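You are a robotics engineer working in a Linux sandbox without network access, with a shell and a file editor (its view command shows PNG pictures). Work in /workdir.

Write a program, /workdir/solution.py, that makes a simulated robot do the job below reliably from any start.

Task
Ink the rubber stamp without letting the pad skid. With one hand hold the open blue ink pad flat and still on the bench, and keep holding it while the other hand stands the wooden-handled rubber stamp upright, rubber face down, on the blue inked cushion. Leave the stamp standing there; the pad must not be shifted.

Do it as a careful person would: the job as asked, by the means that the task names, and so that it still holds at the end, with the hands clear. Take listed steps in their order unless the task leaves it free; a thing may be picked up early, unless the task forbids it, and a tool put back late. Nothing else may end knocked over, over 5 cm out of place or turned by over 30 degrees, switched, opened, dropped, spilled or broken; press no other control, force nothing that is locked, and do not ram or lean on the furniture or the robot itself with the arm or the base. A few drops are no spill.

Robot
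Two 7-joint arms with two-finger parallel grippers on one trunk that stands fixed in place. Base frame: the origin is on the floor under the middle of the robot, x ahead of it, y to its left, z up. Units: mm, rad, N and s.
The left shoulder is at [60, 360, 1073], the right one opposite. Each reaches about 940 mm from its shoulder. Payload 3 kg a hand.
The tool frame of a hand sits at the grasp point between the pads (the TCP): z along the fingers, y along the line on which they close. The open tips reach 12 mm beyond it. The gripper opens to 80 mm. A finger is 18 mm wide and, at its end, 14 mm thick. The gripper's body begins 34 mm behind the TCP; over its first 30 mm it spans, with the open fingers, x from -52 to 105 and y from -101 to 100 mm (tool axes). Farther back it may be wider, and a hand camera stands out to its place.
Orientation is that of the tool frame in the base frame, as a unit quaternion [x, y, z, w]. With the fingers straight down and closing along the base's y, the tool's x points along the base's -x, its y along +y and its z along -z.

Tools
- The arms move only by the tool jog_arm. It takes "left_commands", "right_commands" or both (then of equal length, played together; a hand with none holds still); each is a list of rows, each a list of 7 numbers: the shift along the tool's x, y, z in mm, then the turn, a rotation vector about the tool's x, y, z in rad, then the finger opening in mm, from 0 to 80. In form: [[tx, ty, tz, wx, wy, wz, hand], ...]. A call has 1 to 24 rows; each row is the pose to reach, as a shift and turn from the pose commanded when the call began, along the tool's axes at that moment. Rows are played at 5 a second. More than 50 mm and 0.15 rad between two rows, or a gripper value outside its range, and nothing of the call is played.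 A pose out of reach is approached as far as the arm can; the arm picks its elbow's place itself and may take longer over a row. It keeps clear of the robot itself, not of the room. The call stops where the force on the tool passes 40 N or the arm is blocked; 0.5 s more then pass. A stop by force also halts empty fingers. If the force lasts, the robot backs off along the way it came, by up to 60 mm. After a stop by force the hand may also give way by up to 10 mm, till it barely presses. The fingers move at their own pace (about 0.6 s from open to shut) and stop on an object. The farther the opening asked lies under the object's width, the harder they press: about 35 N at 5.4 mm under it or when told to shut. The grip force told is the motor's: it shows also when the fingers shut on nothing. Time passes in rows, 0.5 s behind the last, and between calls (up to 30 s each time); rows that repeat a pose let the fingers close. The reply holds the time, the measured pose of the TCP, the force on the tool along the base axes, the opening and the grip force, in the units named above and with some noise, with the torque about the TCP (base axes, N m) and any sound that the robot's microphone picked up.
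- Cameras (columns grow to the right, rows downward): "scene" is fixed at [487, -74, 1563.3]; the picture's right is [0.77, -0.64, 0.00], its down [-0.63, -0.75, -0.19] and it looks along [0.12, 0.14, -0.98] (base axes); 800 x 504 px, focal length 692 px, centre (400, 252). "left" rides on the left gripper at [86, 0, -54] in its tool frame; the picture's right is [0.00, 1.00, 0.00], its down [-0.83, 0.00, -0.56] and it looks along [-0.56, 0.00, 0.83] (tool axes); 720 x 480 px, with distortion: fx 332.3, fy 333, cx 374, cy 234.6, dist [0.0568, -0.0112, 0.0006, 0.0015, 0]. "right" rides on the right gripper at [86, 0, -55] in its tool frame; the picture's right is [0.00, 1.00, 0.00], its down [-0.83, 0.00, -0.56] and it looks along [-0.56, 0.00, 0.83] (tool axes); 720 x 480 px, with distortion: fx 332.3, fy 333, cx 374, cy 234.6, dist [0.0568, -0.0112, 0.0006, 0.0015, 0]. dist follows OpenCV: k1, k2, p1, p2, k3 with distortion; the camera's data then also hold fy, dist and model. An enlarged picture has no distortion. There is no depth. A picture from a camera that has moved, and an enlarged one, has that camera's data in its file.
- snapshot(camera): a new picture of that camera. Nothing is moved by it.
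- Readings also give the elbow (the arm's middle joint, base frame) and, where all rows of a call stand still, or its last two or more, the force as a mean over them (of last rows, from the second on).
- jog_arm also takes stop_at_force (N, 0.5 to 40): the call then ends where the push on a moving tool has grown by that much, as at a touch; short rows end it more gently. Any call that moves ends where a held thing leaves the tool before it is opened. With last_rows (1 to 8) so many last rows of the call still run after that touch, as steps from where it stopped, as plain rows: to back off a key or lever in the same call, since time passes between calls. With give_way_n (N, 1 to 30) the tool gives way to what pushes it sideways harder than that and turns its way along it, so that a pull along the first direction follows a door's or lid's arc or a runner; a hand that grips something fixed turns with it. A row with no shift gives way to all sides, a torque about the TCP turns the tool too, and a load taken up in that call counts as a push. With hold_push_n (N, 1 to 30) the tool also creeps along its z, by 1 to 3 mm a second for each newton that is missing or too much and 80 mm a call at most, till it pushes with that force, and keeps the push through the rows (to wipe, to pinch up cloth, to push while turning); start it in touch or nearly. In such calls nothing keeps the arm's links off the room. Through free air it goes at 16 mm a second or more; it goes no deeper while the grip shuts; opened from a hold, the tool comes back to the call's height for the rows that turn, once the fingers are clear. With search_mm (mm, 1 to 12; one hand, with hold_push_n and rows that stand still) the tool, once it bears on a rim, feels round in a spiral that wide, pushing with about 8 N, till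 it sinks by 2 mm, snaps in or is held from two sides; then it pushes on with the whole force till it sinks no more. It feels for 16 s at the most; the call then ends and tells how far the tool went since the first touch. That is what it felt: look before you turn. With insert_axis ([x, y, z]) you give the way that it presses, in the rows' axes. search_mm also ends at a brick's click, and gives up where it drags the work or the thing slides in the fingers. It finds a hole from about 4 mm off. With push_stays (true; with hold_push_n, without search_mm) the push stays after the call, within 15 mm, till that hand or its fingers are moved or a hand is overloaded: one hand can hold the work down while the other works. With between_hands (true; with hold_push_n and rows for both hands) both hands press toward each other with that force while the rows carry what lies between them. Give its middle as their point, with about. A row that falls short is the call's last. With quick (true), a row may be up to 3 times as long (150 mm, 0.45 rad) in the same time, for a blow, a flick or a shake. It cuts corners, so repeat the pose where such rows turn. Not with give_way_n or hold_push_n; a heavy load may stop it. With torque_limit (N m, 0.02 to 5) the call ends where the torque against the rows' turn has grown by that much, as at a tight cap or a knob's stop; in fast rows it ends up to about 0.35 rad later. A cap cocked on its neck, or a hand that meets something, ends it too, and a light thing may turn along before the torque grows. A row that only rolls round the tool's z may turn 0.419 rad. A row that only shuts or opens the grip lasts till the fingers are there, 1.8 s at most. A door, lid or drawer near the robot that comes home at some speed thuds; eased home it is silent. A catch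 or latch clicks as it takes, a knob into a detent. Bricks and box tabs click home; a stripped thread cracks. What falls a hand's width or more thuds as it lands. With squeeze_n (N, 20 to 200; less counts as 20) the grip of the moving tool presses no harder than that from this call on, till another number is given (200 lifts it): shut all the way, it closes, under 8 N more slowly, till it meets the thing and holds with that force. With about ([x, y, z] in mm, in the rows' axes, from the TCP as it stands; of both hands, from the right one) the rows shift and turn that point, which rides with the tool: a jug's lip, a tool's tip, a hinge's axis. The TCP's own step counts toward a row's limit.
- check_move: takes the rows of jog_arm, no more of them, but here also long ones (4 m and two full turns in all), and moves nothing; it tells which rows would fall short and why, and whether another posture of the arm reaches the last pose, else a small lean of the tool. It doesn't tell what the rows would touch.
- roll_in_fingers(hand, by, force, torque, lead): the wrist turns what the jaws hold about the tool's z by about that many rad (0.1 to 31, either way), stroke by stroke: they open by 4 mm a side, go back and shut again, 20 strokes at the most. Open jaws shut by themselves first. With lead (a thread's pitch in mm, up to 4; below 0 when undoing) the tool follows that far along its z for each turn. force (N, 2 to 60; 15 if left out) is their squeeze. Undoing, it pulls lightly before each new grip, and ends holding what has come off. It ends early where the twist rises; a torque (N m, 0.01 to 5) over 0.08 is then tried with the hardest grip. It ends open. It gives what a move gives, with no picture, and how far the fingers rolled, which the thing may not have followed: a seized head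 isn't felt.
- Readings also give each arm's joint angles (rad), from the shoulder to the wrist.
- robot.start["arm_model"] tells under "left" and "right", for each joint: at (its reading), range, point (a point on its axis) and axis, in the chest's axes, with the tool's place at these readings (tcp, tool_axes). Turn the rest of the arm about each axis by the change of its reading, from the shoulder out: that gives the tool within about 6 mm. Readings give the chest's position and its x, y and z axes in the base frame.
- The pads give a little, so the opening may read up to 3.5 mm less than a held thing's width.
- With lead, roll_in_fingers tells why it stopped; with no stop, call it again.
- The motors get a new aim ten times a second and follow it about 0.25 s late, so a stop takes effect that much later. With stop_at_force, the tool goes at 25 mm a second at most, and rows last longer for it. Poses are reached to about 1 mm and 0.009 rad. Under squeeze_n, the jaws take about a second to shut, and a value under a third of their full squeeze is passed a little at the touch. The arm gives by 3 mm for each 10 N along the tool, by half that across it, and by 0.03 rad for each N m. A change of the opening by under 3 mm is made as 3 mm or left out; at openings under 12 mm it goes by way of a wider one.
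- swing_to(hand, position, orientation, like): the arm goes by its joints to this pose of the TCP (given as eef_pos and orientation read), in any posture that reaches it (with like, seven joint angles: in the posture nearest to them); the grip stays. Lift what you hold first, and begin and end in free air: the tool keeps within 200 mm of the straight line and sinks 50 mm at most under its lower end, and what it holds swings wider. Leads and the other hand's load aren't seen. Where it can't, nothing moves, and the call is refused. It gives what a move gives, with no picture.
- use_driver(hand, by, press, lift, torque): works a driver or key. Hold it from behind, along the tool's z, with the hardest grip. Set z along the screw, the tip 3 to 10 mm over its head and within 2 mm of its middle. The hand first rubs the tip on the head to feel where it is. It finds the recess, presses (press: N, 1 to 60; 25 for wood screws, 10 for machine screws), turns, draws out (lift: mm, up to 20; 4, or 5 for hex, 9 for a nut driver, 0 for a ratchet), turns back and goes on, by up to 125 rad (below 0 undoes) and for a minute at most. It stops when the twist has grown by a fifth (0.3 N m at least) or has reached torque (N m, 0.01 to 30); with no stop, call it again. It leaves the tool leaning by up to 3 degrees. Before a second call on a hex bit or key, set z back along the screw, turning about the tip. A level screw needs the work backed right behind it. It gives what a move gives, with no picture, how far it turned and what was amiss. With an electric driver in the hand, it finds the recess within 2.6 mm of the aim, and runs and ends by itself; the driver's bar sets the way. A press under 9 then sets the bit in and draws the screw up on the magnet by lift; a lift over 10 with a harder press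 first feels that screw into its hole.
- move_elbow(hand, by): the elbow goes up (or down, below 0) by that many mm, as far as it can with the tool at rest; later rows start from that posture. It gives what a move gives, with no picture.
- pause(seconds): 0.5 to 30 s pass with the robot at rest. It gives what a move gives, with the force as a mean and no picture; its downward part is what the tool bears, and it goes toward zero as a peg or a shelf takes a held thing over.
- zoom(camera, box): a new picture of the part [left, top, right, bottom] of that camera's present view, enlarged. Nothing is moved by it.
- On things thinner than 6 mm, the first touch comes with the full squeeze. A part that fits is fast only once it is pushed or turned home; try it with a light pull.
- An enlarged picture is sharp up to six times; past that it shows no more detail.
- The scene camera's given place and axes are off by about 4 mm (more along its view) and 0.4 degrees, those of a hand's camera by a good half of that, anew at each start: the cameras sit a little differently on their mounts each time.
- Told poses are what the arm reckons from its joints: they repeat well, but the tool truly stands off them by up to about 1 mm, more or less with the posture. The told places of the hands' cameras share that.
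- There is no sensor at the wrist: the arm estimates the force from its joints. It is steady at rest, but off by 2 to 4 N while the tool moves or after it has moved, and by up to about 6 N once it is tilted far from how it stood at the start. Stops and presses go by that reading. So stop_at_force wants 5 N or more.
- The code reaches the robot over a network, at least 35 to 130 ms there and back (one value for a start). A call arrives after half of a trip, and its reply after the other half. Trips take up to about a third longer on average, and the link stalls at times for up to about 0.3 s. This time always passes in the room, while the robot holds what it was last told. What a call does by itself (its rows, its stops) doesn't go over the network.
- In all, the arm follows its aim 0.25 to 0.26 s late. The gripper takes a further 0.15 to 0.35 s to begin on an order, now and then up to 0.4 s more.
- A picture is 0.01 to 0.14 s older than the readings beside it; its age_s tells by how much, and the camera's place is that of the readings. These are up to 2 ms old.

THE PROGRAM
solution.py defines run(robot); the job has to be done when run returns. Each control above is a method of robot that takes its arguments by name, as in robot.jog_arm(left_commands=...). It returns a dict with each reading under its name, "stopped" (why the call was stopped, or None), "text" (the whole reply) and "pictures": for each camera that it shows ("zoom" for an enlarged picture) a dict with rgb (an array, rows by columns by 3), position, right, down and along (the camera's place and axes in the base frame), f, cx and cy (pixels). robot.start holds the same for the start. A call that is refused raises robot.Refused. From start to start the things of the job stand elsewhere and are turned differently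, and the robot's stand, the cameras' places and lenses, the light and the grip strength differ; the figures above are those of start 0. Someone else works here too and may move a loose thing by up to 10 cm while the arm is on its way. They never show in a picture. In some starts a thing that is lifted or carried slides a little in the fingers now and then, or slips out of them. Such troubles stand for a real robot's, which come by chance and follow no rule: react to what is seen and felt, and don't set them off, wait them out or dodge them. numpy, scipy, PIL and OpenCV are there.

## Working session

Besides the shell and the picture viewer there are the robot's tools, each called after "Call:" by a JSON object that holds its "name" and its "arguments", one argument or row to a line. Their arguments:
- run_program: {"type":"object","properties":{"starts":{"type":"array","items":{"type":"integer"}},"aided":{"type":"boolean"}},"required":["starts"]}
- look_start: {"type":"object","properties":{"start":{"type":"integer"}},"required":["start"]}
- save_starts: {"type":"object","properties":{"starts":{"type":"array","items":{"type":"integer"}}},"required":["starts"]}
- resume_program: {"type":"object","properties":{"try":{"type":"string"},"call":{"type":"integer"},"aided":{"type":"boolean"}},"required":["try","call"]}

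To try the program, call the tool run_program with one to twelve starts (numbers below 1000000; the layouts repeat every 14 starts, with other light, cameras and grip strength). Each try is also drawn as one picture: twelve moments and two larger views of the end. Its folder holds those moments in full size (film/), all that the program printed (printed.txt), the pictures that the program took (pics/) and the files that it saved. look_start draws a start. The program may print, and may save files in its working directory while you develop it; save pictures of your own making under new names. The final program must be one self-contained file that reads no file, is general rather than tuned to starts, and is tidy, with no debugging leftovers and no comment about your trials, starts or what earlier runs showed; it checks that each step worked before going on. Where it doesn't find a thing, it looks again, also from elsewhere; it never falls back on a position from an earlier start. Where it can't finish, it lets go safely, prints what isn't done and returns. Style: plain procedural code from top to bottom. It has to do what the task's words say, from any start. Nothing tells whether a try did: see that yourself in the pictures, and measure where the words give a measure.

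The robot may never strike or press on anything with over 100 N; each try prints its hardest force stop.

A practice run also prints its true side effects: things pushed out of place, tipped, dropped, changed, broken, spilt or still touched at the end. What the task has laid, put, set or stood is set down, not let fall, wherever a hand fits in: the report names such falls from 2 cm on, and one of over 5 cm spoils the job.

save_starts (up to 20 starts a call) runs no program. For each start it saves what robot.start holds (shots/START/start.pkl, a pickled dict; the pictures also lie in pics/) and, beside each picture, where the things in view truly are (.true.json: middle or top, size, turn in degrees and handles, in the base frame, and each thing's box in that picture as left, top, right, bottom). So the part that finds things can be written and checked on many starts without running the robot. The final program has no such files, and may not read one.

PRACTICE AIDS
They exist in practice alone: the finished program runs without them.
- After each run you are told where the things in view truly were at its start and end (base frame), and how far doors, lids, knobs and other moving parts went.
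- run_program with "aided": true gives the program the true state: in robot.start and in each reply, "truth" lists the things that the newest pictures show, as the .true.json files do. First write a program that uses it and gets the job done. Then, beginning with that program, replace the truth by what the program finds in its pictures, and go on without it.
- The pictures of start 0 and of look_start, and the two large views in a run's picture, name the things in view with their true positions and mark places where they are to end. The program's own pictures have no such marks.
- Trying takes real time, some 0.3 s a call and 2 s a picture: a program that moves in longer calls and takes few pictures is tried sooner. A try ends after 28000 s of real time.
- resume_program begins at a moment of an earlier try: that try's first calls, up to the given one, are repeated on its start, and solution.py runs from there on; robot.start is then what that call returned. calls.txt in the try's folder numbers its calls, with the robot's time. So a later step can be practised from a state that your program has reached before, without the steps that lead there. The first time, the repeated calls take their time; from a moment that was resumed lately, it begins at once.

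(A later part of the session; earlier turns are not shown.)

```bash
cd /workdir; cat dev/p4_run.py
```

```text
# ---------------------------------------------------------------- moving

class Setback(Exception):
    """A step didn't work as it should; the job is begun anew."""


def setback_at(job, hand, reason):
    """A setback that also makes later plans avoid the hand's present pose."""
    job["blocked"][hand].append(tool_pose(job, hand))
    return Setback(reason)


def as_rows(origin, poses, opening):
    return [[*to_local(origin, position).tolist(), *Rotation.from_matrix(origin[1].T @ rot).as_rotvec().tolist(),
             float(opening)] for position, rot in poses]


def jog(job, hand, poses, opening, **options):
    """Play the poses as rows of one call; tells why the call was stopped, if it was."""
    job["now"] = job["robot"].jog_arm(**{hand + "_commands": as_rows(tool_pose(job, hand), poses, opening)}, **options)
    stopped, carrier = job["now"]["stopped"], job["carrier"]
    if carrier and ("left the tool" in str(stopped) or job["now"][carrier + "_gripper_width"] < 0.7 * KNOB_WIDTH):
        job["carrier"] = None
        raise Setback("the stamp isn't between the fingers")
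    return stopped


def follow(job, hand, poses, opening, step=36.0, **options):
    """Go through the poses on straight legs of step mm a row; gives the pose that the hand has missed, if any."""
    way = []
    for start, end in zip([tool_pose(job, hand), *poses], poses):
        swing = np.abs(tool_angles(hand, end[1]) - tool_angles(hand, start[1])).sum()
        count = int(max(np.linalg.norm(end[0] - start[0]) / step, swing / min(0.12, step / 200))) + 1
        way += zip(*between(hand, start, end, np.arange(1, count + 1) / count))
    for first in range(0, len(way), 24):
        part = way[first:first + 24]
        jog(job, hand, part, opening, **options)
        position, rot = tool_pose(job, hand)
        if np.linalg.norm(position - part[-1][0]) > 10 or angle_between(rot, part[-1][1]) > 0.06:
            return part[-1]
    return None


def move(job, hand, poses, opening, **options):
    missed = follow(job, hand, poses, opening, **options)
    if missed:
        job["blocked"][hand].append(missed)
        raise Setback(f"the {hand} hand didn't get where it should ({job['now']['stopped'] or 'it fell short'})")


def set_fingers(job, hand, opening):
    jog(job, hand, [tool_pose(job, hand)] * 3, opening)


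def lower_to_touch(job, hand, level, leeway=14):
    """Lower the shut hand slowly till it meets something near level; a stop higher up counts only if it repeats."""
    for _ in range(4):
        pose = tool_pose(job, hand)
        before = pose[0][2] - level
        stopped = jog(job, hand, [shifted(pose, -z * UP) for z in np.linspace(0, before + 12, 15)[1:]], 0,
                      stop_at_force=5)
        height = tool_pose(job, hand)[0][2] - level
        if not stopped or height < 5 or before - 1 < height < leeway:
            return bool(stopped)
    return False


def park(job, hand):
    """Take an empty hand straight up from whatever it is near, then back beside the trunk in the plain posture."""
    pose = tool_pose(job, hand)
    if job["bench"] is not None and pose[0][2] < job["bench"] + TRAVEL_HEIGHT:
        opening = np.clip(job["now"][hand + "_gripper_width"], 0, 80)
        move(job, hand, [shifted(pose, 20 * UP), shifted(pose, TRAVEL_HEIGHT * UP)], opening, step=24)
    if np.linalg.norm(pose[0] - PARK[hand][0]) > 10:
        missed = follow(job, hand, [PARK[hand]], 80)
        if missed and follow(job, hand, [level_with(tool_pose(job, hand), PARK[hand])], 80) and job["now"]["stopped"]:
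            raise Setback(f"the {hand} hand can't get clear ({job['now']['stopped']})")
        joints = park_joints(job["arms"][hand])[0]
        if missed or np.abs(job["now"][hand + "_joint angles"] - joints).max() > 0.35:
            job["now"] = job["robot"].swing_to(hand=hand, position=PARK[hand][0].tolist(), like=joints.tolist(),
                                               orientation=Rotation.from_matrix(PARK[hand][1]).as_quat().tolist())


def park_empty_hands(job):
    for hand in sorted(HANDS, key=lambda hand: -tool_pose(job, hand)[0][2]):
        if hand != job["carrier"]:
            park(job, hand)


# ---------------------------------------------------------------- looking

CAMERAS = ("scene", *HANDS)
LOOKOUTS = [(520, 220, 0.0), (700, 260, 0.0), (560, 330, 0.9)]


def as_view(job, picture):
    return read_view(picture, np.vstack([arm_balls(job["arms"][hand], np.array([job["now"][hand + "_joint angles"]]),
                                                   job["now"][hand + "_gripper_width"])[0] for hand in HANDS]))


def look(job, camera):
    return as_view(job, job["robot"].snapshot(camera=camera)["pictures"][camera])


def look_around(job):
    """Yield all views so far: first with the empty hands parked, then from one lookout after another."""
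    park_empty_hands(job)
    views = [look(job, camera) for camera in CAMERAS]
    yield views
    for x, y, yaw in () if job["carrier"] else LOOKOUTS:
        for hand, side in zip(HANDS, (1, -1)):
            move(job, hand, [(np.array([x, side * y, PARK[hand][0][2]]), tool_rot(side * yaw))], 80)
        views += [look(job, hand) for hand in HANDS]
        yield views


def survey(job, views):
    """Find the pad, the stamp, the bench and what else stands on it.

    False if more views are needed: where pad or stamp doesn't show, and for a second look at a lying stamp.
    """
    pads = [pad for pad in (find_pad(view, job["pad"]) for view in views) if pad is not None]
    if job["carrier"]:
        job.update(bare=map_bench(views, job["bench"])[1],
                   stamp=compose(tool_pose(job, job["carrier"]), inverse(job["grasp"])))
        views = [view for view, camera in zip(views, CAMERAS) if camera != job["carrier"]]
    elif pads:
        bench = job["bench"] if job["bench"] is not None else np.median([pad[0][2] for pad in pads])
        inside, bare = map_bench(views, bench)
        stamp = find_stamp(views, bench, inside, pads[0])
        if stamp is None or (tilt_of(stamp[1]) > 1 and len(views) == len(CAMERAS)):
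            return False
        job.update(bench=bench, inside=inside, bare=bare, stamp=stamp)
    if pads:
        job["pad"] = np.append(pads[0][0][:2], job["bench"]), pads[0][1]
        job["clutter"] = map_clutter(job, views)
    return bool(pads)


def cushion_in_sight(view, pad):
    """The share of the cushion that neither robot nor stamp hides, less for a view from low down."""
    spots = to_base(pad, [[x, y, CUSHION_TOP] for x in range(-50, 51, 10) for y in range(-30, 31, 10)])
    sight = view["position"] - spots
    shows = sample(view, view["clear"] * (1 - view["wood"]), spots) > 0.5
    return np.mean(shows * sight[:, 2] / np.linalg.norm(sight, axis=1))


def match_pad(view, pad):
    return fit_shape(view, CUSHION_SHAPE, pad, [4, 4, 3, 0, 0, 0.05], size=200, must_show=0.3)


def signs_of_shift(view, pad):
    """The area in square cm where bare bench shows within the pad's outline, or ink blue beside its cushion."""
    spots = np.column_stack(combinations(np.arange(-150, 151, 5), np.arange(-130, 201, 5), [CUSHION_TOP - 4]))
    points = to_base(pad, spots)
    green, blue = (sample(view, view[colour] * view["clear"], points) > 0.9 for colour in ("green", "blue"))
    beside = np.any(np.abs(spots[:, :2]) > CUSHION_HALF + 20, 1)
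    return 0.25 * np.count_nonzero(green & over_pad(pad, points, -12) | blue & beside)


def check_pad(job, hand):
    """Measure the pad again from a hand, this one first; the far scene camera serves only to bear it out."""
    missed = False
    for camera in (hand, other(hand), "scene"):
        view = look(job, camera)
        sight = cushion_in_sight(view, job["pad"])
        if sight > 0.3:
            pad, contrast = match_pad(view, job["pad"])
            if contrast > 0.77 and np.linalg.norm((pad[0] - job["pad"][0])[:2]) < 20:
                if camera != "scene":
                    job["pad"] = np.append(pad[0][:2], job["bench"]), pad[1]
                return
        missed |= sight > 0.45 or signs_of_shift(view, job["pad"]) > 8
    if missed:
        raise setback_at(job, hand, "the pad isn't where it was")


def check_grasp(job):
    """Measure how the stamp sits in the fingers, where it may have slid."""
    view, tool = look(job, job["carrier"]), tool_pose(job, job["carrier"])
    stamp, contrast = fit_shape(view, STAMP_SHAPE, compose(tool, inverse(job["grasp"])),
                                [3, 3, 3, 0.08, 0.08, 0.08], KNOB, size=150, must_show=0.5)
    if contrast > 0.6:
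        job["grasp"] = compose(inverse(stamp), tool)


# ---------------------------------------------------------------- the steps of the job

def within_reach(job, plan):
    """Ask the robot whether both arms can go the plan's ways."""
    stamper, holder = plan["stamper"], other(plan["stamper"])
    tool, pick = tool_pose(job, stamper), compose(job["stamp"], plan["grasp"])
    fetch = [tool] * 3 if job["carrier"] else [tool, shifted(pick, TRAVEL_HEIGHT * UP), pick]
    if "hold" in plan:
        hold, down = compose(job["pad"], plan["hold"]), compose(compose(job["pad"], plan["goal"]), plan["grasp"])
        keys = {stamper: fetch + [shifted(down, plan["aside"] + 20 * UP)] * 3 + [down, leaving(down, plan["aside"])[0]],
                holder: [PARK[holder]] * 4 + [shifted(hold, TRAVEL_HEIGHT * UP)] + [hold] * 3}
    else:
        down = compose(plan["goal"], plan["grasp"])
        keys = {stamper: fetch + [untipped(stamper, carry_start(job, plan["grasp"]), down, plan["tip_from"]), down],
                holder: [PARK[holder]] * 5}
    commands = {}
    for hand, poses in keys.items():
        origin = tool_pose(job, hand)
        legs = [between(hand, a, b, [1 / 3, 2 / 3, 1]) for a, b in zip([origin, *poses], poses)]
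        commands[hand + "_commands"] = as_rows(origin, [pose for leg in legs for pose in zip(*leg)],
                                               KNOB_WIDTH if hand == stamper else 0)
    return "fall short" not in job["robot"].check_move(**commands)["text"]


def first_in_reach(job, plans, otherwise=None):
    return next((plan for plan in plans if within_reach(job, plan)), otherwise)


def choose_plan(job):
    """The cheapest plan, or None. Where the stamp's present place makes it hard, the plan is to restand it first."""
    plan = first_in_reach(job, list_plans(job))
    if plan is None or (plan["cost"] > 140 and job["restands"] < 2):
        pairs = cheapest(pair for hand in HANDS for pair in list_pairs(job, hand, np.zeros(len(GRASP_ROTS))))
        if pairs and (plan is None or pairs[0]["cost"] + 100 < plan["cost"]):
            return first_in_reach(job, list_restands(job, pairs[0]), plan)
    return plan


def clear_of_tray(job, pick):
    """The grasp of a knob that lies on the pad's tray is raised so far that the fingertips don't scrape the pad."""
    lowest = to_base(pick, [[x, y, 12] for x in (-9, 9) for y in (-40, 40)])[:, 2].min()
    lack, spare = job["bench"] + CUSHION_TOP + 8 - lowest, pick[0][2] - job["bench"] - CUSHION_TOP - 6
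    return shifted(pick, np.clip(min(lack, spare), 0, 8) * UP)


def pick_up_stamp(job, hand, grasp):
    lies_on_pad = tilt_of(job["stamp"][1]) > 1 and over_pad(job["pad"], to_base(job["stamp"], KNOB / 2), 40)
    tip, opening = (0.1, KNOB_WIDTH + 8) if lies_on_pad else (0, 80)
    park(job, other(hand))
    move(job, hand, approach(compose(job["stamp"], grasp)), 80)
    for must_show, farthest in ((0.7, 35), (0.3, 14)):
        stamp, contrast = fit_shape(look(job, hand), STAMP_SHAPE, job["stamp"], [5, 5, 5, tip, tip, 0.12],
                                    KNOB, size=150, must_show=must_show)
        if contrast < 0.6 or np.linalg.norm(stamp[0] - job["stamp"][0]) > farthest:
            raise setback_at(job, hand, "the stamp isn't where it was")
        job["stamp"] = stamp
        move(job, hand, [clear_of_tray(job, compose(stamp, grasp))], opening, step=10, stop_at_force=9)
    if tilt_of(stamp[1]) < 0.5 and not over_pad(job["pad"], stamp[0], 30):
        job["bench"] = job["pad"][0][2] = stamp[0][2]
    set_fingers(job, hand, 0)
    job.update(carrier=hand, grasp=compose(inverse(stamp), tool_pose(job, hand)))
    move(job, hand, [lifted(stamp, job["grasp"])], 0, step=10)


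def let_go(job):
    hand, job["carrier"] = job["carrier"], None
    set_fingers(job, hand, RELEASE_OPENING)
    if job["now"][hand + "_gripper_width"] < KNOB_WIDTH + 12:
        set_fingers(job, hand, 80)


def put_on_bench(job, plan):
    """Put the stamp on a bare part of the bench, where it can be taken with a better grasp."""
    hand = plan["stamper"]
    if not job["carrier"]:
        pick_up_stamp(job, hand, plan["grasp"])
    end = compose(plan["goal"], job["grasp"])
    move(job, hand, [untipped(hand, tool_pose(job, hand), end, plan["tip_from"])], 0, step=20)
    for _ in range(2):
        move(job, hand, [lifted(plan["goal"], job["grasp"])], 0, step=20)
        check_grasp(job)
    if not lower_to_touch(job, hand, compose(plan["goal"], job["grasp"])[0][2], leeway=25):
        raise Setback("the stamp didn't meet the bench")
    let_go(job)
    job["restands"] += 1


def hold_pad(job, plan):
    """Come down on the pad, looking at it till the last, and press on it with the shut fingertips."""
    hand = plan["holder"]
    for height in (TRAVEL_HEIGHT, 45):
        move(job, hand, [shifted(compose(job["pad"], plan["hold"]), height * UP)], 80)
        check_pad(job, hand)
    hold = compose(job["pad"], plan["hold"])
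    set_fingers(job, hand, 0)
    check_pad(job, hand)
    move(job, hand, [shifted(hold, 22 * UP)], 0, step=12)
    if not lower_to_touch(job, hand, hold[0][2]):
        raise setback_at(job, hand, "the fingers didn't meet the pad")
    tool = tool_pose(job, hand)
    jog(job, hand, [tool] * 8, 0, hold_push_n=HOLD_FORCE, push_stays=True, insert_axis=(-UP @ tool[1]).tolist())


def stand_on_cushion(job, plan):
    """Bring the stamp's face over the cushion, aim again from there and set it down while the pad is held."""
    hand, holder = plan["stamper"], plan["holder"]
    for _ in range(2):
        check_grasp(job)
        if angle_between(job["grasp"][1], plan["grasp"][1]) > 0.22:
            raise Setback("the stamp has turned in the fingers")
        check_pad(job, hand)
        goal = compose(job["pad"], plan["goal"])
        rot = goal[1] @ plan["grasp"][1]
        down = goal[0] - rot @ inverse(job["grasp"])[0], rot
        over = shifted(down, (CARRY_HEIGHT - CUSHION_TOP) * UP)
        move(job, hand, [level_with(tool_pose(job, hand), over), over], 0, step=16)
    if job["now"][holder + "_wrist_force"][2] < HOLD_FORCE / 2:
        raise setback_at(job, holder, "the pad isn't held")
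    if not lower_to_touch(job, hand, down[0][2]):
        raise setback_at(job, holder, "the stamp didn't meet the cushion")
    let_go(job)
    job["placed"] = plan["goal"]


def ink_stamp(job, plan):
    """Fetch the stamp, hold the pad, stand the stamp on it; whatever happens, the hands part in due order."""
    stamper, holder = plan["stamper"], plan["holder"]
    if not job["carrier"]:
        pick_up_stamp(job, stamper, plan["grasp"])
    down = compose(compose(job["pad"], plan["goal"]), plan["grasp"])
    over = shifted(down, (CARRY_HEIGHT - CUSHION_TOP) * UP)
    move(job, stamper, [shifted(over, plan["aside"])], 0, step=24)
    try:
        hold_pad(job, plan)
        try:
            stand_on_cushion(job, plan)
        finally:
            pose = tool_pose(job, stamper)
            if job["carrier"]:
                high = shifted(over, 10 * UP)
                move(job, stamper, [level_with(pose, high), shifted(high, plan["aside"])], 0, step=16)
            else:
                move(job, stamper, leaving(pose, down[0] + plan["aside"] - pose[0]), RELEASE_OPENING, step=16)
                park(job, stamper)
    finally:
        park(job, holder)


def stamp_stands_on_cushion(job):
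    for views in look_around(job):
        view = max(views, key=lambda view: cushion_in_sight(view, job["pad"]))
        if cushion_in_sight(view, job["pad"]) > 0.45:
            break
    pad, pad_contrast = match_pad(view, job["pad"])
    stamp, stamp_contrast = fit_shape(view, STAMP_SHAPE, compose(pad, job["placed"]), [4, 4, 0, 0, 0, 0.1], size=150)
    face = to_local(pad, to_base(stamp, FACE))[:, :2]
    return min(pad_contrast, stamp_contrast) > 0.7 and np.all(np.abs(face) < CUSHION_HALF)


def free_hands(job):
    """Set a held stamp down, on a bare place if one is in reach, and park both hands."""
    plan = first_in_reach(job, list_restands(job, None)) if job["carrier"] else None
    if plan:
        put_on_bench(job, plan)
    elif job["carrier"]:
        lower_to_touch(job, job["carrier"], job["bench"] + KNOB_WIDTH / 2)
        let_go(job)
    park_empty_hands(job)


def run(robot):
    arms = {hand: read_arm(robot.start, hand) for hand in HANDS}
    job = dict(robot=robot, now=robot.start, arms=arms, bench=None, pad=None, carrier=None, placed=None, restands=0,
               free=False, taken=False, blocked={hand: [] for hand in HANDS},
               parked={hand: arm_balls(arms[hand], park_joints(arms[hand]), 80) for hand in HANDS})
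    found = survey(job, [as_view(job, robot.start["pictures"][camera]) for camera in CAMERAS])
    for attempt in range(24):
        try:
            if not job["placed"]:
                if not (found and attempt == 0) and not any(survey(job, views) for views in look_around(job)):
                    free_hands(job)
                    raise Setback("the pad or the stamp isn't to be seen")
                plan = choose_plan(job)
                if plan is None:
                    free_hands(job)
                    raise Setback("there is no way for both hands to work at the pad, as things lie")
                if "hold" not in plan:
                    put_on_bench(job, plan)
                    continue
                ink_stamp(job, plan)
            if stamp_stands_on_cushion(job):
                print("Done: the stamp stands on the cushion.")
                return
            job["placed"] = None
            raise Setback("the stamp doesn't stand on the cushion")
        except (Setback, robot.Refused) as setback:
            print("Setback:", setback)
    try:
        free_hands(job)
    except (Setback, robot.Refused) as setback:
        print("Setback:", setback)
    print("Not done: the stamp has not been stood on the cushion of the held pad.")
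```

View /workdir/runs/047_start153/film.png

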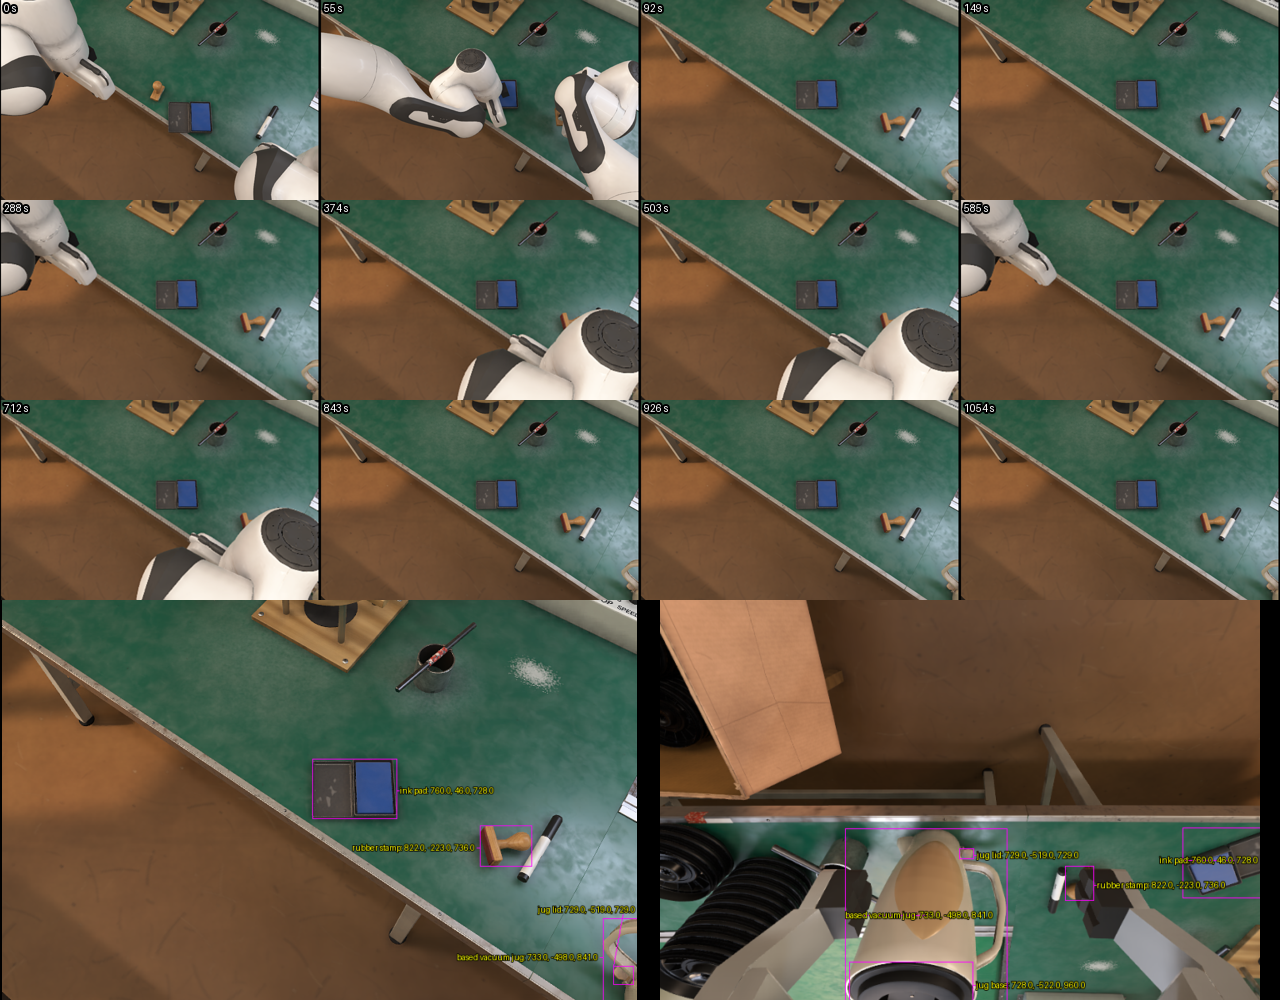

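View /workdir/runs/047_start153/map03.png

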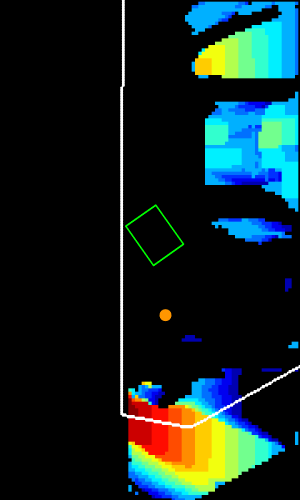

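```bash
cd /workdir; cat dev/p1_see.py
```

```text
"""Hold the open ink pad down with one hand and stand the rubber stamp on its cushion with the other.

Lengths are in mm, angles in rad, forces in N. A pose is a pair (position, rotation matrix).
"""
import cv2
import numpy as np
from scipy import ndimage
from scipy.optimize import minimize
from scipy.spatial import cKDTree
from scipy.spatial.distance import cdist
from scipy.spatial.transform import Rotation

UP = np.array([0.0, 0.0, 1.0])
HANDS = ("left", "right")
CIRCLE = np.radians(np.arange(0, 360, 15))

# The pad's frame lies on the bench under the cushion's middle: x along the hinge, y toward the lid.
CUSHION_HALF = np.array([50.6, 31.5])
CUSHION_TOP = 14.0
PAD_HALF = np.array([55.0, 72.0])
LID_MIDDLE = 72.0
LID_FLOOR = 4.0
CUSHION_SHAPE = dict(colour="blue", labels=[],
                     parts=[np.array([[*CUSHION_HALF * (i, j), CUSHION_TOP] for i in (-1, 1) for j in (-1, 1)])])

# The stamp's frame lies in the middle of its rubber face: x along the block, z up the handle.
KNOB = np.array([0.0, 0.0, 62.0])
KNOB_WIDTH = 32.0
FACE = np.array([[29 * i, 14 * j, 0] for i in (-1, 1) for j in (-1, 1)])
BLOCK = np.array([[x * i, y * j, z] for i in (-1, 1) for j in (-1, 1) for x, y, z in
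                  [(29, 14, 3), (30.6, 14, 4), (29, 15.6, 4), (30.6, 14, 16), (29, 15.6, 16), (29, 14, 18)]])
NECK, PEAR = (np.array([[r * np.cos(a), r * np.sin(a), z] for z, r in profile for a in np.arange(16) * np.pi / 8])
              for profile in ([(17, 8.5), (35, 7.3)],
                              [(35, 7.3), (54, 14.6), (61, 15.5), (67, 14.7), (72, 12.3), (75.6, 7.8), (77.5, 2)]))
STAMP_SHAPE = dict(colour="wood", parts=[BLOCK, NECK, PEAR],
                   labels=[np.array([[x, y, z] for x in (-27, 27) for z in (6, 17)]) for y in (-15.6, 15.6)])

CELL = 5.0
GRID_X, GRID_Y = np.arange(300, 1200, CELL), np.arange(-750, 750, CELL)


# ---------------------------------------------------------------- geometry

def turn(axis, angle):
    return Rotation.from_euler(axis, angle).as_matrix()


def yaw_of(rot):
    return np.arctan2(rot[..., 1, 0], rot[..., 0, 0])


def tilt_of(rot):
    return np.arccos(np.clip(rot[2, 2], -1, 1))


def angle_between(a, b):
    return Rotation.from_matrix(a.T @ b).magnitude()


def to_base(pose, points):
    return pose[0] + np.asarray(points) @ pose[1].T


def to_local(pose, points):
    return (np.asarray(points) - pose[0]) @ pose[1]


def compose(a, b):
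    return to_base(a, b[0]), a[1] @ b[1]


def inverse(pose):
    return -pose[0] @ pose[1], pose[1].T


def shifted(pose, by):
    return pose[0] + by, pose[1]


def level_with(pose, other_pose):
    return np.append(pose[0][:2], other_pose[0][2]), pose[1]


def over_pad(pad, points, margin):
    return np.all(np.abs(to_local(pad, points)[..., :2] - [0, LID_MIDDLE / 2]) < PAD_HALF + margin, -1)


def combinations(*choices):
    """Every way to take one of each of the choices, as one array for each."""
    picks = np.indices([len(choice) for choice in choices]).reshape(len(choices), -1)
    return [np.asarray(choice)[pick] for choice, pick in zip(choices, picks)]


# ---------------------------------------------------------------- seeing

def ramp(value, low, high):
    return np.clip((value - low) / (high - low), 0, 1)


def read_view(picture, robot_balls):
    """A picture with maps of how wooden, ink blue, bench green and grey each pixel is, and if the robot hides it."""
    r, g, b = cv2.split(cv2.GaussianBlur(picture["rgb"].astype(np.float32), (0, 0), 0.7))
    total = r + g + b + 30
    warmth = (r - (g + b) / 2) / total
    wood = ramp(warmth, 0.02, 0.08) * ramp(cv2.dilate(warmth, np.ones((5, 5))), 0.055, 0.085)
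    blue = ramp((b - g) / total, 0.05, 0.085)
    green = ramp((g - r) / total, 0.01, 0.04) * (1 - blue)
    grey = (1 - wood) * (1 - blue) * (1 - green)
    blue *= ramp((b - g) / (cv2.dilate(b - g, np.ones((7, 7))).clip(1)), 0.2, 0.7)

    rows, columns = np.mgrid[2:r.shape[0]:4, 2:r.shape[1]:4]
    sight = rays(picture, np.dstack([columns, rows]))
    centres, radii = robot_balls[:, :3] - picture["position"], 1.1 * robot_balls[:, 3] + 1
    tangents = np.sum(centres ** 2, 1) - radii ** 2
    ahead = tangents > 45 ** 2
    hidden = sight @ centres[ahead].T > np.outer(np.linalg.norm(sight, axis=1), np.sqrt(tangents[ahead]))
    clear = cv2.resize(np.float32(~hidden.any(1)).reshape(rows.shape), r.shape[::-1])
    clear[[0, -1]] = clear[:, [0, -1]] = 0
    return dict(picture, wood=wood, blue=blue, green=green, grey=grey, clear=clear)


def project(view, points):
    """Pixels of points in the base frame; what lies behind the camera lands far off the picture."""
    ray = np.asarray(points) - view["position"]
    depth = np.maximum(ray @ view["along"], 1e-3)
    x, y = np.clip(ray @ view["right"] / depth, -2, 2), np.clip(ray @ view["down"] / depth, -2, 2)
    k1, k2, p1, p2, k3 = view.get("dist", np.zeros(5))
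    r2 = x * x + y * y
    gain = 1 + r2 * (k1 + r2 * (k2 + r2 * k3))
    x, y = (x * gain + 2 * p1 * x * y + p2 * (r2 + 2 * x * x),
            y * gain + 2 * p2 * x * y + p1 * (r2 + 2 * y * y))
    return np.stack([view["f"] * x + view["cx"], view.get("fy", view["f"]) * y + view["cy"]], -1)


def rays(view, pixels):
    lens = np.array([[view["f"], 0, view["cx"]], [0, view.get("fy", view["f"]), view["cy"]], [0, 0, 1]])
    flat = cv2.undistortPoints(np.asarray(pixels, float).reshape(-1, 1, 2), lens,
                               np.asarray(view.get("dist", np.zeros(5)), float))[:, 0]
    return view["along"] + flat @ np.array([view["right"], view["down"]])


def sample(view, image, points):
    """The image's values where the points show, nan outside the picture."""
    u, v = np.moveaxis(project(view, points), -1, 0)
    return ndimage.map_coordinates(image, [v, u], order=1, cval=np.nan)


def fit_shape(view, shape, pose, free, about=np.zeros(3), size=110, must_show=1.0):
    """Move a shape's outline onto the patch of its colour, starting at pose.

    free holds the first search step for x, y, z and for turns about the base's axes (0: fixed).
    Returns the pose and its contrast: 1 where all inside has the colour and nothing around has.
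    Labels don't count, nor do hidden parts, as long as the share must_show is in sight.
    """
    pieces = shape["parts"] + shape["labels"]
    points, cuts = np.vstack(pieces) - about, np.cumsum([len(piece) for piece in pieces])[:-1]
    pivot, free = to_base(pose, about), np.array(free, float)
    pixels = project(view, to_base(pose, points + about))
    scale = size / max(np.ptp(pixels, axis=0).max(), 1)
    corner = (pixels.min(0) + pixels.max(0)) / 2 - size / scale
    warp = np.column_stack([scale * np.eye(2), -scale * corner])
    tint, clear, wood = (cv2.warpAffine(view[key], warp, (2 * size, 2 * size))
                         for key in (shape["colour"], "clear", "wood"))
    patch = np.dstack([tint, np.maximum(tint, clear * (1 - wood))])
    brush = cv2.getStructuringElement(cv2.MORPH_ELLIPSE, (size // 14 * 2 + 1,) * 2)

    def posed(steps):
        change = np.zeros(6)
        change[free > 0] = steps * free[free > 0]
        return pivot + change[:3], Rotation.from_rotvec(change[3:]).as_matrix() @ pose[1]

    def contrast(steps):
        mask = np.zeros(tint.shape, np.uint8)
        for k, piece in enumerate(np.split((project(view, to_base(posed(steps), points)) - corner) * scale, cuts)):
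            hull = cv2.convexHull(np.int32((piece - 0.5 * np.sign(piece - piece.mean(0))) * 16))
            cv2.fillConvexPoly(mask, hull, 2 if k < len(shape["parts"]) else 1, cv2.LINE_8, 4)
        within, around = cv2.mean(patch, mask // 2), cv2.mean(patch, cv2.dilate(mask, brush) * (mask == 0))
        return within[0] / max(within[1], must_show) - around[0] / max(around[1], must_show)

    steps = np.zeros(np.count_nonzero(free))
    for reach in (1.0, -0.4) if len(steps) else ():
        simplex = np.vstack([steps, steps + reach * np.eye(len(steps))])
        steps = minimize(lambda s: 0.003 * s @ s - contrast(s), steps, method="Nelder-Mead", options=dict(
            initial_simplex=simplex, xatol=0.04, fatol=0.002, maxfev=60 * len(steps))).x
    position, rot = posed(steps)
    return (position - rot @ about, rot), contrast(steps)


def lid_greyness(view, pad):
    spots = [[x, LID_MIDDLE + y, LID_FLOOR] for x in range(-45, 46, 9) for y in range(-10, 27, 6)]
    return np.nan_to_num(sample(view, view["grey"], to_base(pad, spots)), nan=0.5).mean()


def find_pad(view, last_seen):
    """The pad's pose from its blue cushion and the grey lid beside it, or None.

    The pose last_seen gives the bench's height, and the lid's side where the lid is hidden.
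    While it is None, the cushion has to show whole: its size then tells its distance.
    """
    patches = cv2.morphologyEx(np.uint8(view["blue"] > 0.5), cv2.MORPH_OPEN, np.ones((3, 3)))
    best, best_contrast = None, 0.7
    for outline in cv2.findContours(patches, cv2.RETR_EXTERNAL, cv2.CHAIN_APPROX_SIMPLE)[0]:
        sight, cut_off = rays(view, outline), view["clear"][outline[..., 1], outline[..., 0]].min() < 0.5
        if cv2.contourArea(outline) < 250 or sight[:, 2].max() > -0.15 or (cut_off and not last_seen):
            continue
        middle, sides, angle = cv2.minAreaRect(np.float32(sight[:, :2] / -sight[:, 2:]))
        drop = np.sqrt(4 * CUSHION_HALF.prod() / (sides[0] * sides[1]))
        if last_seen:
            drop = view["position"][2] - last_seen[0][2] - CUSHION_TOP
        guess = (view["position"] + drop * np.array([*middle, -1]) - CUSHION_TOP * UP,
                 turn("z", np.radians(angle + (90 if sides[1] > sides[0] else 0))))
        pad, contrast = fit_shape(view, CUSHION_SHAPE, guess, [3, 3, 6, 0, 0, 0.05], size=200,
                                  must_show=0.6 if last_seen else 1.0)
        flipped = pad[0], pad[1] @ turn("z", np.pi)
        lead = lid_greyness(view, pad) - lid_greyness(view, flipped)
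        if last_seen and np.linalg.norm(pad[0] - last_seen[0]) < 110:
            lead += 0.4 * pad[1][:, 1] @ last_seen[1][:, 1]
        if contrast > best_contrast and abs(lead) > 0.25:
            best, best_contrast = (pad if lead > 0 else flipped), contrast
    return best


def grid(heights):
    """Points over the whole reach of the arms, by x, y and height."""
    return np.stack(np.meshgrid(GRID_X, GRID_Y, heights, indexing="ij"), -1)


def grid_value(table, points):
    points = np.asarray(points)
    index = [(points[..., 0] - GRID_X[0]) / CELL, (points[..., 1] - GRID_Y[0]) / CELL]
    return ndimage.map_coordinates(table, np.reshape(index, (2, -1)), order=1).reshape(points.shape[:-1])


def map_bench(views, bench):
    """For each cell of the grid, how far it lies inside the bench top, and inside its bare green parts."""
    cells = grid([bench])[:, :, 0]
    green = np.any([sample(view, view["green"], cells) > 0.9 for view in views], 0)
    labels, count = ndimage.label(ndimage.binary_opening(green, np.ones((5, 5))))
    top = np.zeros(green.shape, np.uint8)
    if count:
        largest = labels == 1 + np.argmax(np.bincount(labels.ravel())[1:])
        cv2.fillConvexPoly(top, cv2.convexHull(cv2.findNonZero(np.uint8(largest))), 1)
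    inside = ndimage.distance_transform_edt(top) - ndimage.distance_transform_edt(1 - top)
    return CELL * inside, CELL * ndimage.distance_transform_edt(green & (top > 0))


def match_stamp(view, stamp):
    return fit_shape(view, STAMP_SHAPE, stamp, [6, 6, 0, 0, 0, 0.25], KNOB / 2, size=70)


def list_stamps(view, bench, inside, pad):
    """Poses in which the stamp, standing or lying, fits a wooden patch on the bench or on the pad's tray."""
    cells = grid([bench + 15])[:, :, 0]
    wood = np.nan_to_num(sample(view, view["wood"], cells)) * (inside > 0)
    spot = ndimage.gaussian_filter(wood, 13 / CELL) - ndimage.gaussian_filter(wood, 45 / CELL)
    peaks = (spot == ndimage.maximum_filter(spot, 11)) & (spot > 0.2)
    standing = [(0.0, turn("z", yaw)) for yaw in CIRCLE[:12:2]]
    lying = [[(lift, turn("z", yaw) @ fallen) for yaw in CIRCLE[::2]]
             for lift, fallen in ((16.0, turn("x", np.pi / 2)), (30.0, turn("y", 1.84)))]
    matches = []
    for cell in cells[peaks][np.argsort(-spot[peaks])[:8]]:
        sight = cell - view["position"]
        for ways in (standing, *lying):
            guesses = []
            for lift, rot in ways:
                for middle in np.outer([12, 30, 52], rot[:, 2]):
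                    low, high = (cell + sight * (bench + ground + lift + middle[2] - cell[2]) / sight[2] - middle
                                 for ground in (0, CUSHION_TOP))
                    on_tray = np.all(np.abs(to_local(pad, high + rot @ KNOB / 3)[:2]) < CUSHION_HALF + 5)
                    guesses.append(fit_shape(view, STAMP_SHAPE, (high if on_tray else low, rot), np.zeros(6), size=50))
            matches += [match_stamp(view, guess[0]) for guess in sorted(guesses, key=lambda guess: -guess[1])[:2]
                        if guess[1] > 0.35]
    return [stamp for stamp, contrast in matches if contrast > 0.65]


def find_stamp(views, bench, inside, pad):
    """The stamp's pose that all views together bear out best, or None. Off the pad, it has to show more clearly."""
    rated = [(np.linalg.norm([max(match_stamp(other_view, stamp)[1], 0) for other_view in views], 5), stamp)
             for view in views for stamp in list_stamps(view, bench, inside, pad)]
    return max((pair for pair in rated if pair[0] > 0.74 or over_pad(pad, pair[1][0], 40)),
               key=lambda pair: pair[0], default=(0, None))[1]
```

```bash
cd /workdir; cat dev/p2_arm.py; cat dev/t24.py; cat dev/t26.py; cat dev/mk.sh; ls runs/047_start153/pics | head -60; sed -n 25,55p runs/047_start153/calls.txt | cut -c1-200
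```

```text
# ---------------------------------------------------------------- the arms' shape and reach

FINGERS_DOWN = np.diag([-1.0, 1.0, -1.0])
YAW_FROM = {"left": np.radians(-245), "right": np.radians(-115)}

# Balls (x, y, z, radius) that wrap the right hand and one shut finger, in the tool frame. The left is mirrored.
HAND_BALLS = np.array(
    [[0, y, -54, 26] for y in range(-80, 81, 20)]
    + [[0, y, -84, 32 - abs(y) / 13] for y in range(-81, 82, 27)]
    + [[-39, y, z, 17] for y in (-11, 11) for z in (-55, -75)]
    + [[95, 0, -65, 24], [68, 0, -78, 13], [46, 0, -87, 13]]
    + [[0, -70, -130, 29], [0, -45, -132, 32], [0, 60, -110, 17], [0, 88, -106, 19]]
    + [[0, 0, z, 48] for z in (-135, -165, -200, -235)], float)
FINGER_BALLS = np.array([[0, 7, 3, 13], [0, 13, -13, 14], [0, 19, -27, 15]], float)
ARM_RADII = np.array([58, 62, 60, 56, 56, 68, 70, 72, 75], float)


def tool_rot(yaw, lean=0.0, roll=0.0):
    """Fingers down, turned by yaw; a positive lean tips the hand back over its camera, a roll tips it sideways."""
    return Rotation.from_euler("ZYX", np.stack(np.broadcast_arrays(yaw, -lean, roll), -1)).as_matrix() @ FINGERS_DOWN


def tool_angles(hand, rot):
    """Yaw, lean and roll of a tool; the yaw is counted within the span that this wrist can turn."""
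    rot = rot @ FINGERS_DOWN
    yaw = YAW_FROM[hand] + (yaw_of(rot) - YAW_FROM[hand]) % (2 * np.pi)
    return np.array([yaw, np.arcsin(rot[..., 2, 0].clip(-1, 1)), np.arctan2(rot[..., 2, 1], rot[..., 2, 2])])


def between(hand, start, end, shares):
    """Poses on the straight way from start to end, turning the way round that the wrist can."""
    first, last = tool_angles(hand, start[1]), tool_angles(hand, end[1])
    return start[0] + np.outer(shares, end[0] - start[0]), tool_rot(*(first + np.outer(shares, last - first)).T)


def read_arm(start, hand):
    model = {key: np.array(value, float) for key, value in start["arm_model"][hand].items()}
    chest, axes = np.array(start["chest position"]), np.array(start["chest axes"])
    return dict(hand=hand, at=model["at"], range=model["range"], axis=model["axis"] @ axes,
                point=chest + model["point"] @ axes, tcp=chest + model["tcp"] @ axes,
                tool=(model["tool_axes"] @ axes).T)


def forward(arm, joints):
    """For rows of joint angles: the tool's positions and rotations, and each joint's point and axis."""
    rot, shift = np.tile(np.eye(3), (len(joints), 1, 1)), np.zeros((len(joints), 3))
    points, axes = [], []
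    for point, axis, change in zip(arm["point"], arm["axis"], (joints - arm["at"]).T):
        points.append(rot @ point + shift)
        axes.append(rot @ axis)
        rot = rot @ Rotation.from_rotvec(change[:, None] * axis).as_matrix()
        shift = points[-1] - rot @ point
    return rot @ arm["tcp"] + shift, rot @ arm["tool"], np.stack(points, 1), np.stack(axes, 1)


def solve_arm(arm, positions, rots):
    """Joint angles for tool poses, and a cost that grows near the arm's limits (inf: out of reach)."""
    low, high = arm["range"].T + [[0.12], [-0.12]]
    low[3] = 0.62
    sight = positions - arm["point"][0]
    bearing = np.arctan2(sight[:, 1], sight[:, 0])
    joints = np.tile([0, 0.8, 0, 1.6, 0, 0.7, 0], (len(positions), 1))
    joints[:, 0] = bearing * np.sign(arm["axis"][0, 2])
    joints[:, 6] = (tool_angles(arm["hand"], rots)[0] - bearing) * np.sign(-arm["axis"][0, 2])
    for _ in range(22):
        joints = joints.clip(low, high)
        position, rot, points, axes = forward(arm, joints)
        error = np.hstack([(positions - position) / 300,
                           Rotation.from_matrix(rots @ rot.transpose(0, 2, 1)).as_rotvec()])
        rates = np.concatenate([np.cross(axes, position[:, None] - points) / 300, axes], 2)
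        pull = (rates @ error[..., None])[..., 0]
        rates[((joints <= low) & (pull < 0)) | ((joints >= high) & (pull > 0))] = 0
        step = (rates @ np.linalg.solve(rates.transpose(0, 2, 1) @ rates + 0.003 * np.eye(6), error[..., None]))[..., 0]
        joints = joints + step / np.maximum(1, np.abs(step).max(1, keepdims=True) / 0.4)
    joints = joints.clip(low, high)
    room = np.minimum(joints - low, high - joints)
    cost = 25 * ((0.35 - room).clip(0) / 0.35).sum(1) + 3 * np.abs(joints[:, 2])
    return joints, np.where(np.linalg.norm(error, axis=1) < 0.006, cost, np.inf)


def arm_balls(arm, joints, opening):
    """Balls that wrap the hand, wrist and forearm at rows of joint angles."""
    position, rot, points, axes = forward(arm, joints)
    mirror, finger = np.sign(arm["axis"][0, 2]), FINGER_BALLS + [0, opening / 2, 0, 0]
    hand = np.vstack([HAND_BALLS * [1, mirror, 1, 1], finger, finger * [1, -1, 1, 1]])
    elbow, wrist, side = points[:, 3], points[:, 4], axes[:, 5] * mirror
    back = axes[:, 4] * np.sign(np.sum(axes[:, 4] * (elbow - wrist), 1, keepdims=True))
    links = [(wrist + position - 207 * rot[:, :, 2]) / 2, wrist, wrist + 72 * side,
             *(wrist + 72 * side + length * back for length in (70, 140)),
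             *(wrist + length * back for length in (210, 280)), (wrist + 300 * back + elbow) / 2, elbow]
    centres = np.hstack([position[:, None] + hand[:, :3] @ rot.transpose(0, 2, 1), np.stack(links, 1)])
    radii = np.broadcast_to(np.concatenate([hand[:, 3], ARM_RADII]), centres.shape[:2])
    return np.dstack([centres, radii])


def gaps(these, those):
    """The least distance between each set of balls in these and each set in those."""
    flat = those.reshape(-1, 4)
    return np.array([(cdist(balls[:, :3], flat[:, :3]) - balls[:, 3:] - flat[:, 3]).min(0)
                     .reshape(len(those), -1).min(1) for balls in these])


def stamp_balls(stamp):
    """Balls that wrap the stamp: one set for each of its places."""
    centres = to_base(stamp, [[-18, 0, 9], [0, 0, 9], [18, 0, 9], [0, 0, 36], KNOB]).reshape(-1, 5, 3)
    return np.dstack([centres, np.tile([21, 18, 21, 12, 17], (len(centres), 1))])


def map_clutter(job, views):
    """Points where other things may stand: no camera has yet seen the bench or the floor through them.

    High up, thin parts count only beside tall, thick ones; alone they are the lines of sight to flat things.
    """
    heights = np.arange(12, 260, 16.0)
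    cells, votes = grid(job["bench"] + heights)[::2, ::2], 0
    for view in views:
        sight = cells - view["position"]
        landing = cells + sight * (job["bench"] - cells[..., 2:]) / sight[..., 2:].clip(None, -1)
        shows = sample(view, view["clear"], cells) > 0.99
        doubt = np.ones((2 * int(0.007 * view["f"]) + 1,) * 2)
        green = sample(view, cv2.erode(view["green"], doubt), cells) > 0.3
        floor = (grid_value(job["inside"], landing) < 10) & (landing[..., 0] < cells[..., 0])
        job["free"] |= shows & (green | floor & (sample(view, view["wood"], cells) > 0.5))
        votes += np.int32(shows & (sample(view, view["green"], cells) < 0.3))
    on_bench = ndimage.maximum_filter1d(job["inside"], int(500 / CELL), axis=1)[::2, ::2, None] > 20
    at_stamp = (np.linalg.norm(cells[..., :2] - to_base(job["stamp"], KNOB / 2)[:2], axis=-1) < 60) & (heights < 85)
    job["taken"] |= (votes > 0) & on_bench
    job["taken"] &= ~(job["free"] | at_stamp | over_pad(job["pad"], cells, 20))
    thick = job["taken"].copy()
    for level in np.flatnonzero(heights > 85):
        thick[..., level] = ndimage.binary_opening(thick[..., level - 1] & thick[..., level], np.ones((5, 5)))
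    beside_tall = ndimage.maximum_filter(thick[..., heights > 185].any(-1), 17)
    return cKDTree(cells[thick | job["taken"] & (votes > 1) & beside_tall[..., None]])
from common import *
A=lambda h,R:np.degrees(tool_angles(h,R)).round()
def mkjob(start,run,names,pad,restands=0):
    s=pickle.load(open(f'/workdir/shots/{start}/start.pkl','rb'))
    arms={h:read_arm(s,h) for h in HANDS}; now=dict(s)
    job=dict(free=False,taken=False,now=now,arms=arms,bench=720.,pad=pad,carrier=None,placed=None,restands=restands,blocked={h:[] for h in HANDS},parked={h:arm_balls(arms[h],park_joints(arms[h]),80) for h in HANDS})
    views=[]
    for k,n in enumerate(names):
        if k in(0,3,5,7):
            for h,side in zip(HANDS,(1,-1)):
                if k==0: p=PARK[h]
                else: x,y,yaw=LOOKOUTS[(k-3)//2]; p=(np.array([x,side*y,1050.]),tool_rot(side*yaw))
                now[h+'_eef_pos']=p[0]; now[h+'_orientation']=Rotation.from_matrix(p[1]).as_quat(); now[h+'_joint angles']=solve_arm(arms[h],p[0][None],p[1][None])[0][0]
        views.append(as_view(job,load(f'/workdir/runs/{run}/pics/{n}')))
    print('survey',survey(job,views),'stamp',job['stamp'][0].round(),'knob',to_base(job['stamp'],KNOB).round()); return job,views
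def room(job,S,poses,op):
    c,b=judge_way(job,S,poses,op); r=job['clutter'].query(b[...,:3])[0]-b[...,3]; i=np.unravel_index(r.argmin(),r.shape)
    return 'room %.0f at %s'%(r.min(),b[i].round())
def show(job,o):
    S=o['stamper']; pk=compose(job['stamp'],o['grasp'])
    print(S,'hold' in o,round(o['cost']),'pick',A(S,pk[1]),room(job,S,[*approach(pk),pk],80),end=' ')
    if 'hold' in o: print(); return
    st,en=carry_start(job,o['grasp']),lifted(o['goal'],o['grasp'])
    print('| goal',o['goal'][0].round(),A(S,en[1]),'lying' if tilt_of(o['goal'][1])>1 else 'stand',o['tip_from'],room(job,S,[st,untipped(S,st,en,o['tip_from']),en],32))
def report(job):
    for o in list_plans(job)[:4]: show(job,o)
    pairs = cheapest(pair for hand in HANDS for pair in list_pairs(job, hand, np.zeros(len(GRASP_ROTS))))
    for o in list_restands(job,pairs[0]): show(job,o)
if __name__=='__main__':
    pad=(np.array([735,-68,720.]),turn('z',np.radians(34)))
    for k,names in enumerate((['017_scene','018_left','019_right','023_left','024_right'],['054_scene','055_left','056_right','060_left','061_right'],['072_scene','073_left','074_right','078_left','079_right'])):
        job,views=mkjob(153,'045_start153',names,pad,min(k,1)); report(job)
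    d=job['clutter'].data
    im=np.zeros((1500,900,3),np.uint8)
    for x,y,z in d[np.argsort(d[:,2])]: cv2.rectangle(im,(int(x-305),int(745-y)),(int(x-296),int(754-y)),(255,int(min(255,(z-720))),0),-1)
    cv2.circle(im,(733-300,750+498),70,(0,255,255),1)
    im[cv2.resize(np.uint8(abs(job['inside'])<6).T[::-1],(900,1500))>0]=255
    Image.fromarray(im).resize((540,900)).save('/workdir/pics/a.png')
from t24 import *
def top(job,extra=()):
    d=job['clutter'].data
    im=np.zeros((1500,900,3),np.uint8)
    for x,y,z in d[np.argsort(d[:,2])]: cv2.rectangle(im,(int(x-305),int(745-y)),(int(x-296),int(754-y)),tuple(int(c) for c in cv2.applyColorMap(np.uint8([[min(255,z-job['bench'])]]),cv2.COLORMAP_JET)[0,0,::-1]),-1)
    for x,y,r in extra: cv2.circle(im,(int(x-300),int(750-y)),r,(255,255,255),3)
    im[cv2.resize(np.uint8(abs(job['inside'])<6).T[::-1],(900,1500))>0]=255
    cv2.polylines(im,[np.int32([(p[0]-300,750-p[1]) for p in to_base(job['pad'],[[-55,-36,0],[55,-36,0],[55,108,0],[-55,108,0]])])],True,(0,255,0),3)
    cv2.circle(im,(int(job['stamp'][0][0]-300),int(750-job['stamp'][0][1])),18,(255,150,0),-1)
    return im
if __name__=='__main__':
    pad=(np.array([735,-68,720.]),turn('z',np.radians(34))); T=[]
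    for k,names in enumerate((['017_scene','018_left','019_right','023_left','024_right'],['054_scene','055_left','056_right','060_left','061_right'],['072_scene','073_left','074_right','078_left','079_right'])):
        job,views=mkjob(153,'045_start153',names,pad,min(k,1)); report(job); T.append(top(job,[(728,-522,75)]))
    Image.fromarray(np.hstack(T)).resize((1620,900)).save('/workdir/pics/a.png')
cd /workdir; sh dev/build.sh; cat dev/sol.py dev/dbg.py > solution.py; if [ -n "$1" ]; then echo "MODE='$1'" >> solution.py; fi
000_left.json
000_left.png
000_right.json
000_right.png
000_scene.json
000_scene.png
006_right.json
006_right.png
008_right.json
008_right.png
016_left.json
016_left.png
019_left.json
019_left.png
020_right.json
020_right.png
021_scene.json
021_scene.png
025_scene.json
025_scene.png
026_left.json
026_left.png
027_right.json
027_right.png
034_scene.json
034_scene.png
035_left.json
035_left.png
036_right.json
036_right.png
040_left.json
040_left.png
041_right.json
041_right.png
047_right.json
047_right.png
053_scene.json
053_scene.png
054_left.json
054_left.png
055_right.json
055_right.png
058_left.json
058_left.png
059_right.json
059_right.png
064_right.json
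064_right.png
069_scene.json
069_scene.png
070_left.json
070_left.png
071_right.json
071_right.png
074_left.json
074_left.png
075_right.json
075_right.png
079_scene.json
079_scene.png
25 91.8 s jog_arm
26 91.9 s snapshot
27 92.1 s snapshot
28 92.2 s snapshot
29 97.0 s jog_arm
30 99.8 s jog_arm
31 99.9 s snapshot
32 100.0 s snapshot
33 130.1 s check_move
34 132.2 s jog_arm
35 137.7 s jog_arm
36 137.8 s snapshot
37 140.8 s jog_arm
38 142.6 s jog_arm
39 147.6 s jog_arm
40 149.3 s swing_to
41 149.4 s snapshot
42 149.6 s snapshot
43 149.8 s snapshot
44 154.8 s jog_arm
45 156.8 s jog_arm
46 156.9 s snapshot
47 157.0 s snapshot
48 187.2 s check_move
49 189.9 s jog_arm
50 195.4 s jog_arm
51 195.6 s snapshot
52 198.4 s jog_arm
53 201.0 s jog_arm
54 206.0 s jog_arm
55 206.1 s snapshot
```

```bash
cd /workdir; python3 -c "
from PIL import Image
import numpy as np
a=Image.open('runs/047_start153/pics/047_right.png').convert('RGB'); b=Image.open('runs/047_start153/pics/034_scene.png').convert('RGB').crop((480,180,800,420)).resize((640,480))
Image.fromarray(np.hstack([a,b])).save('pics/a.png')"
```

```text
(no output)
```

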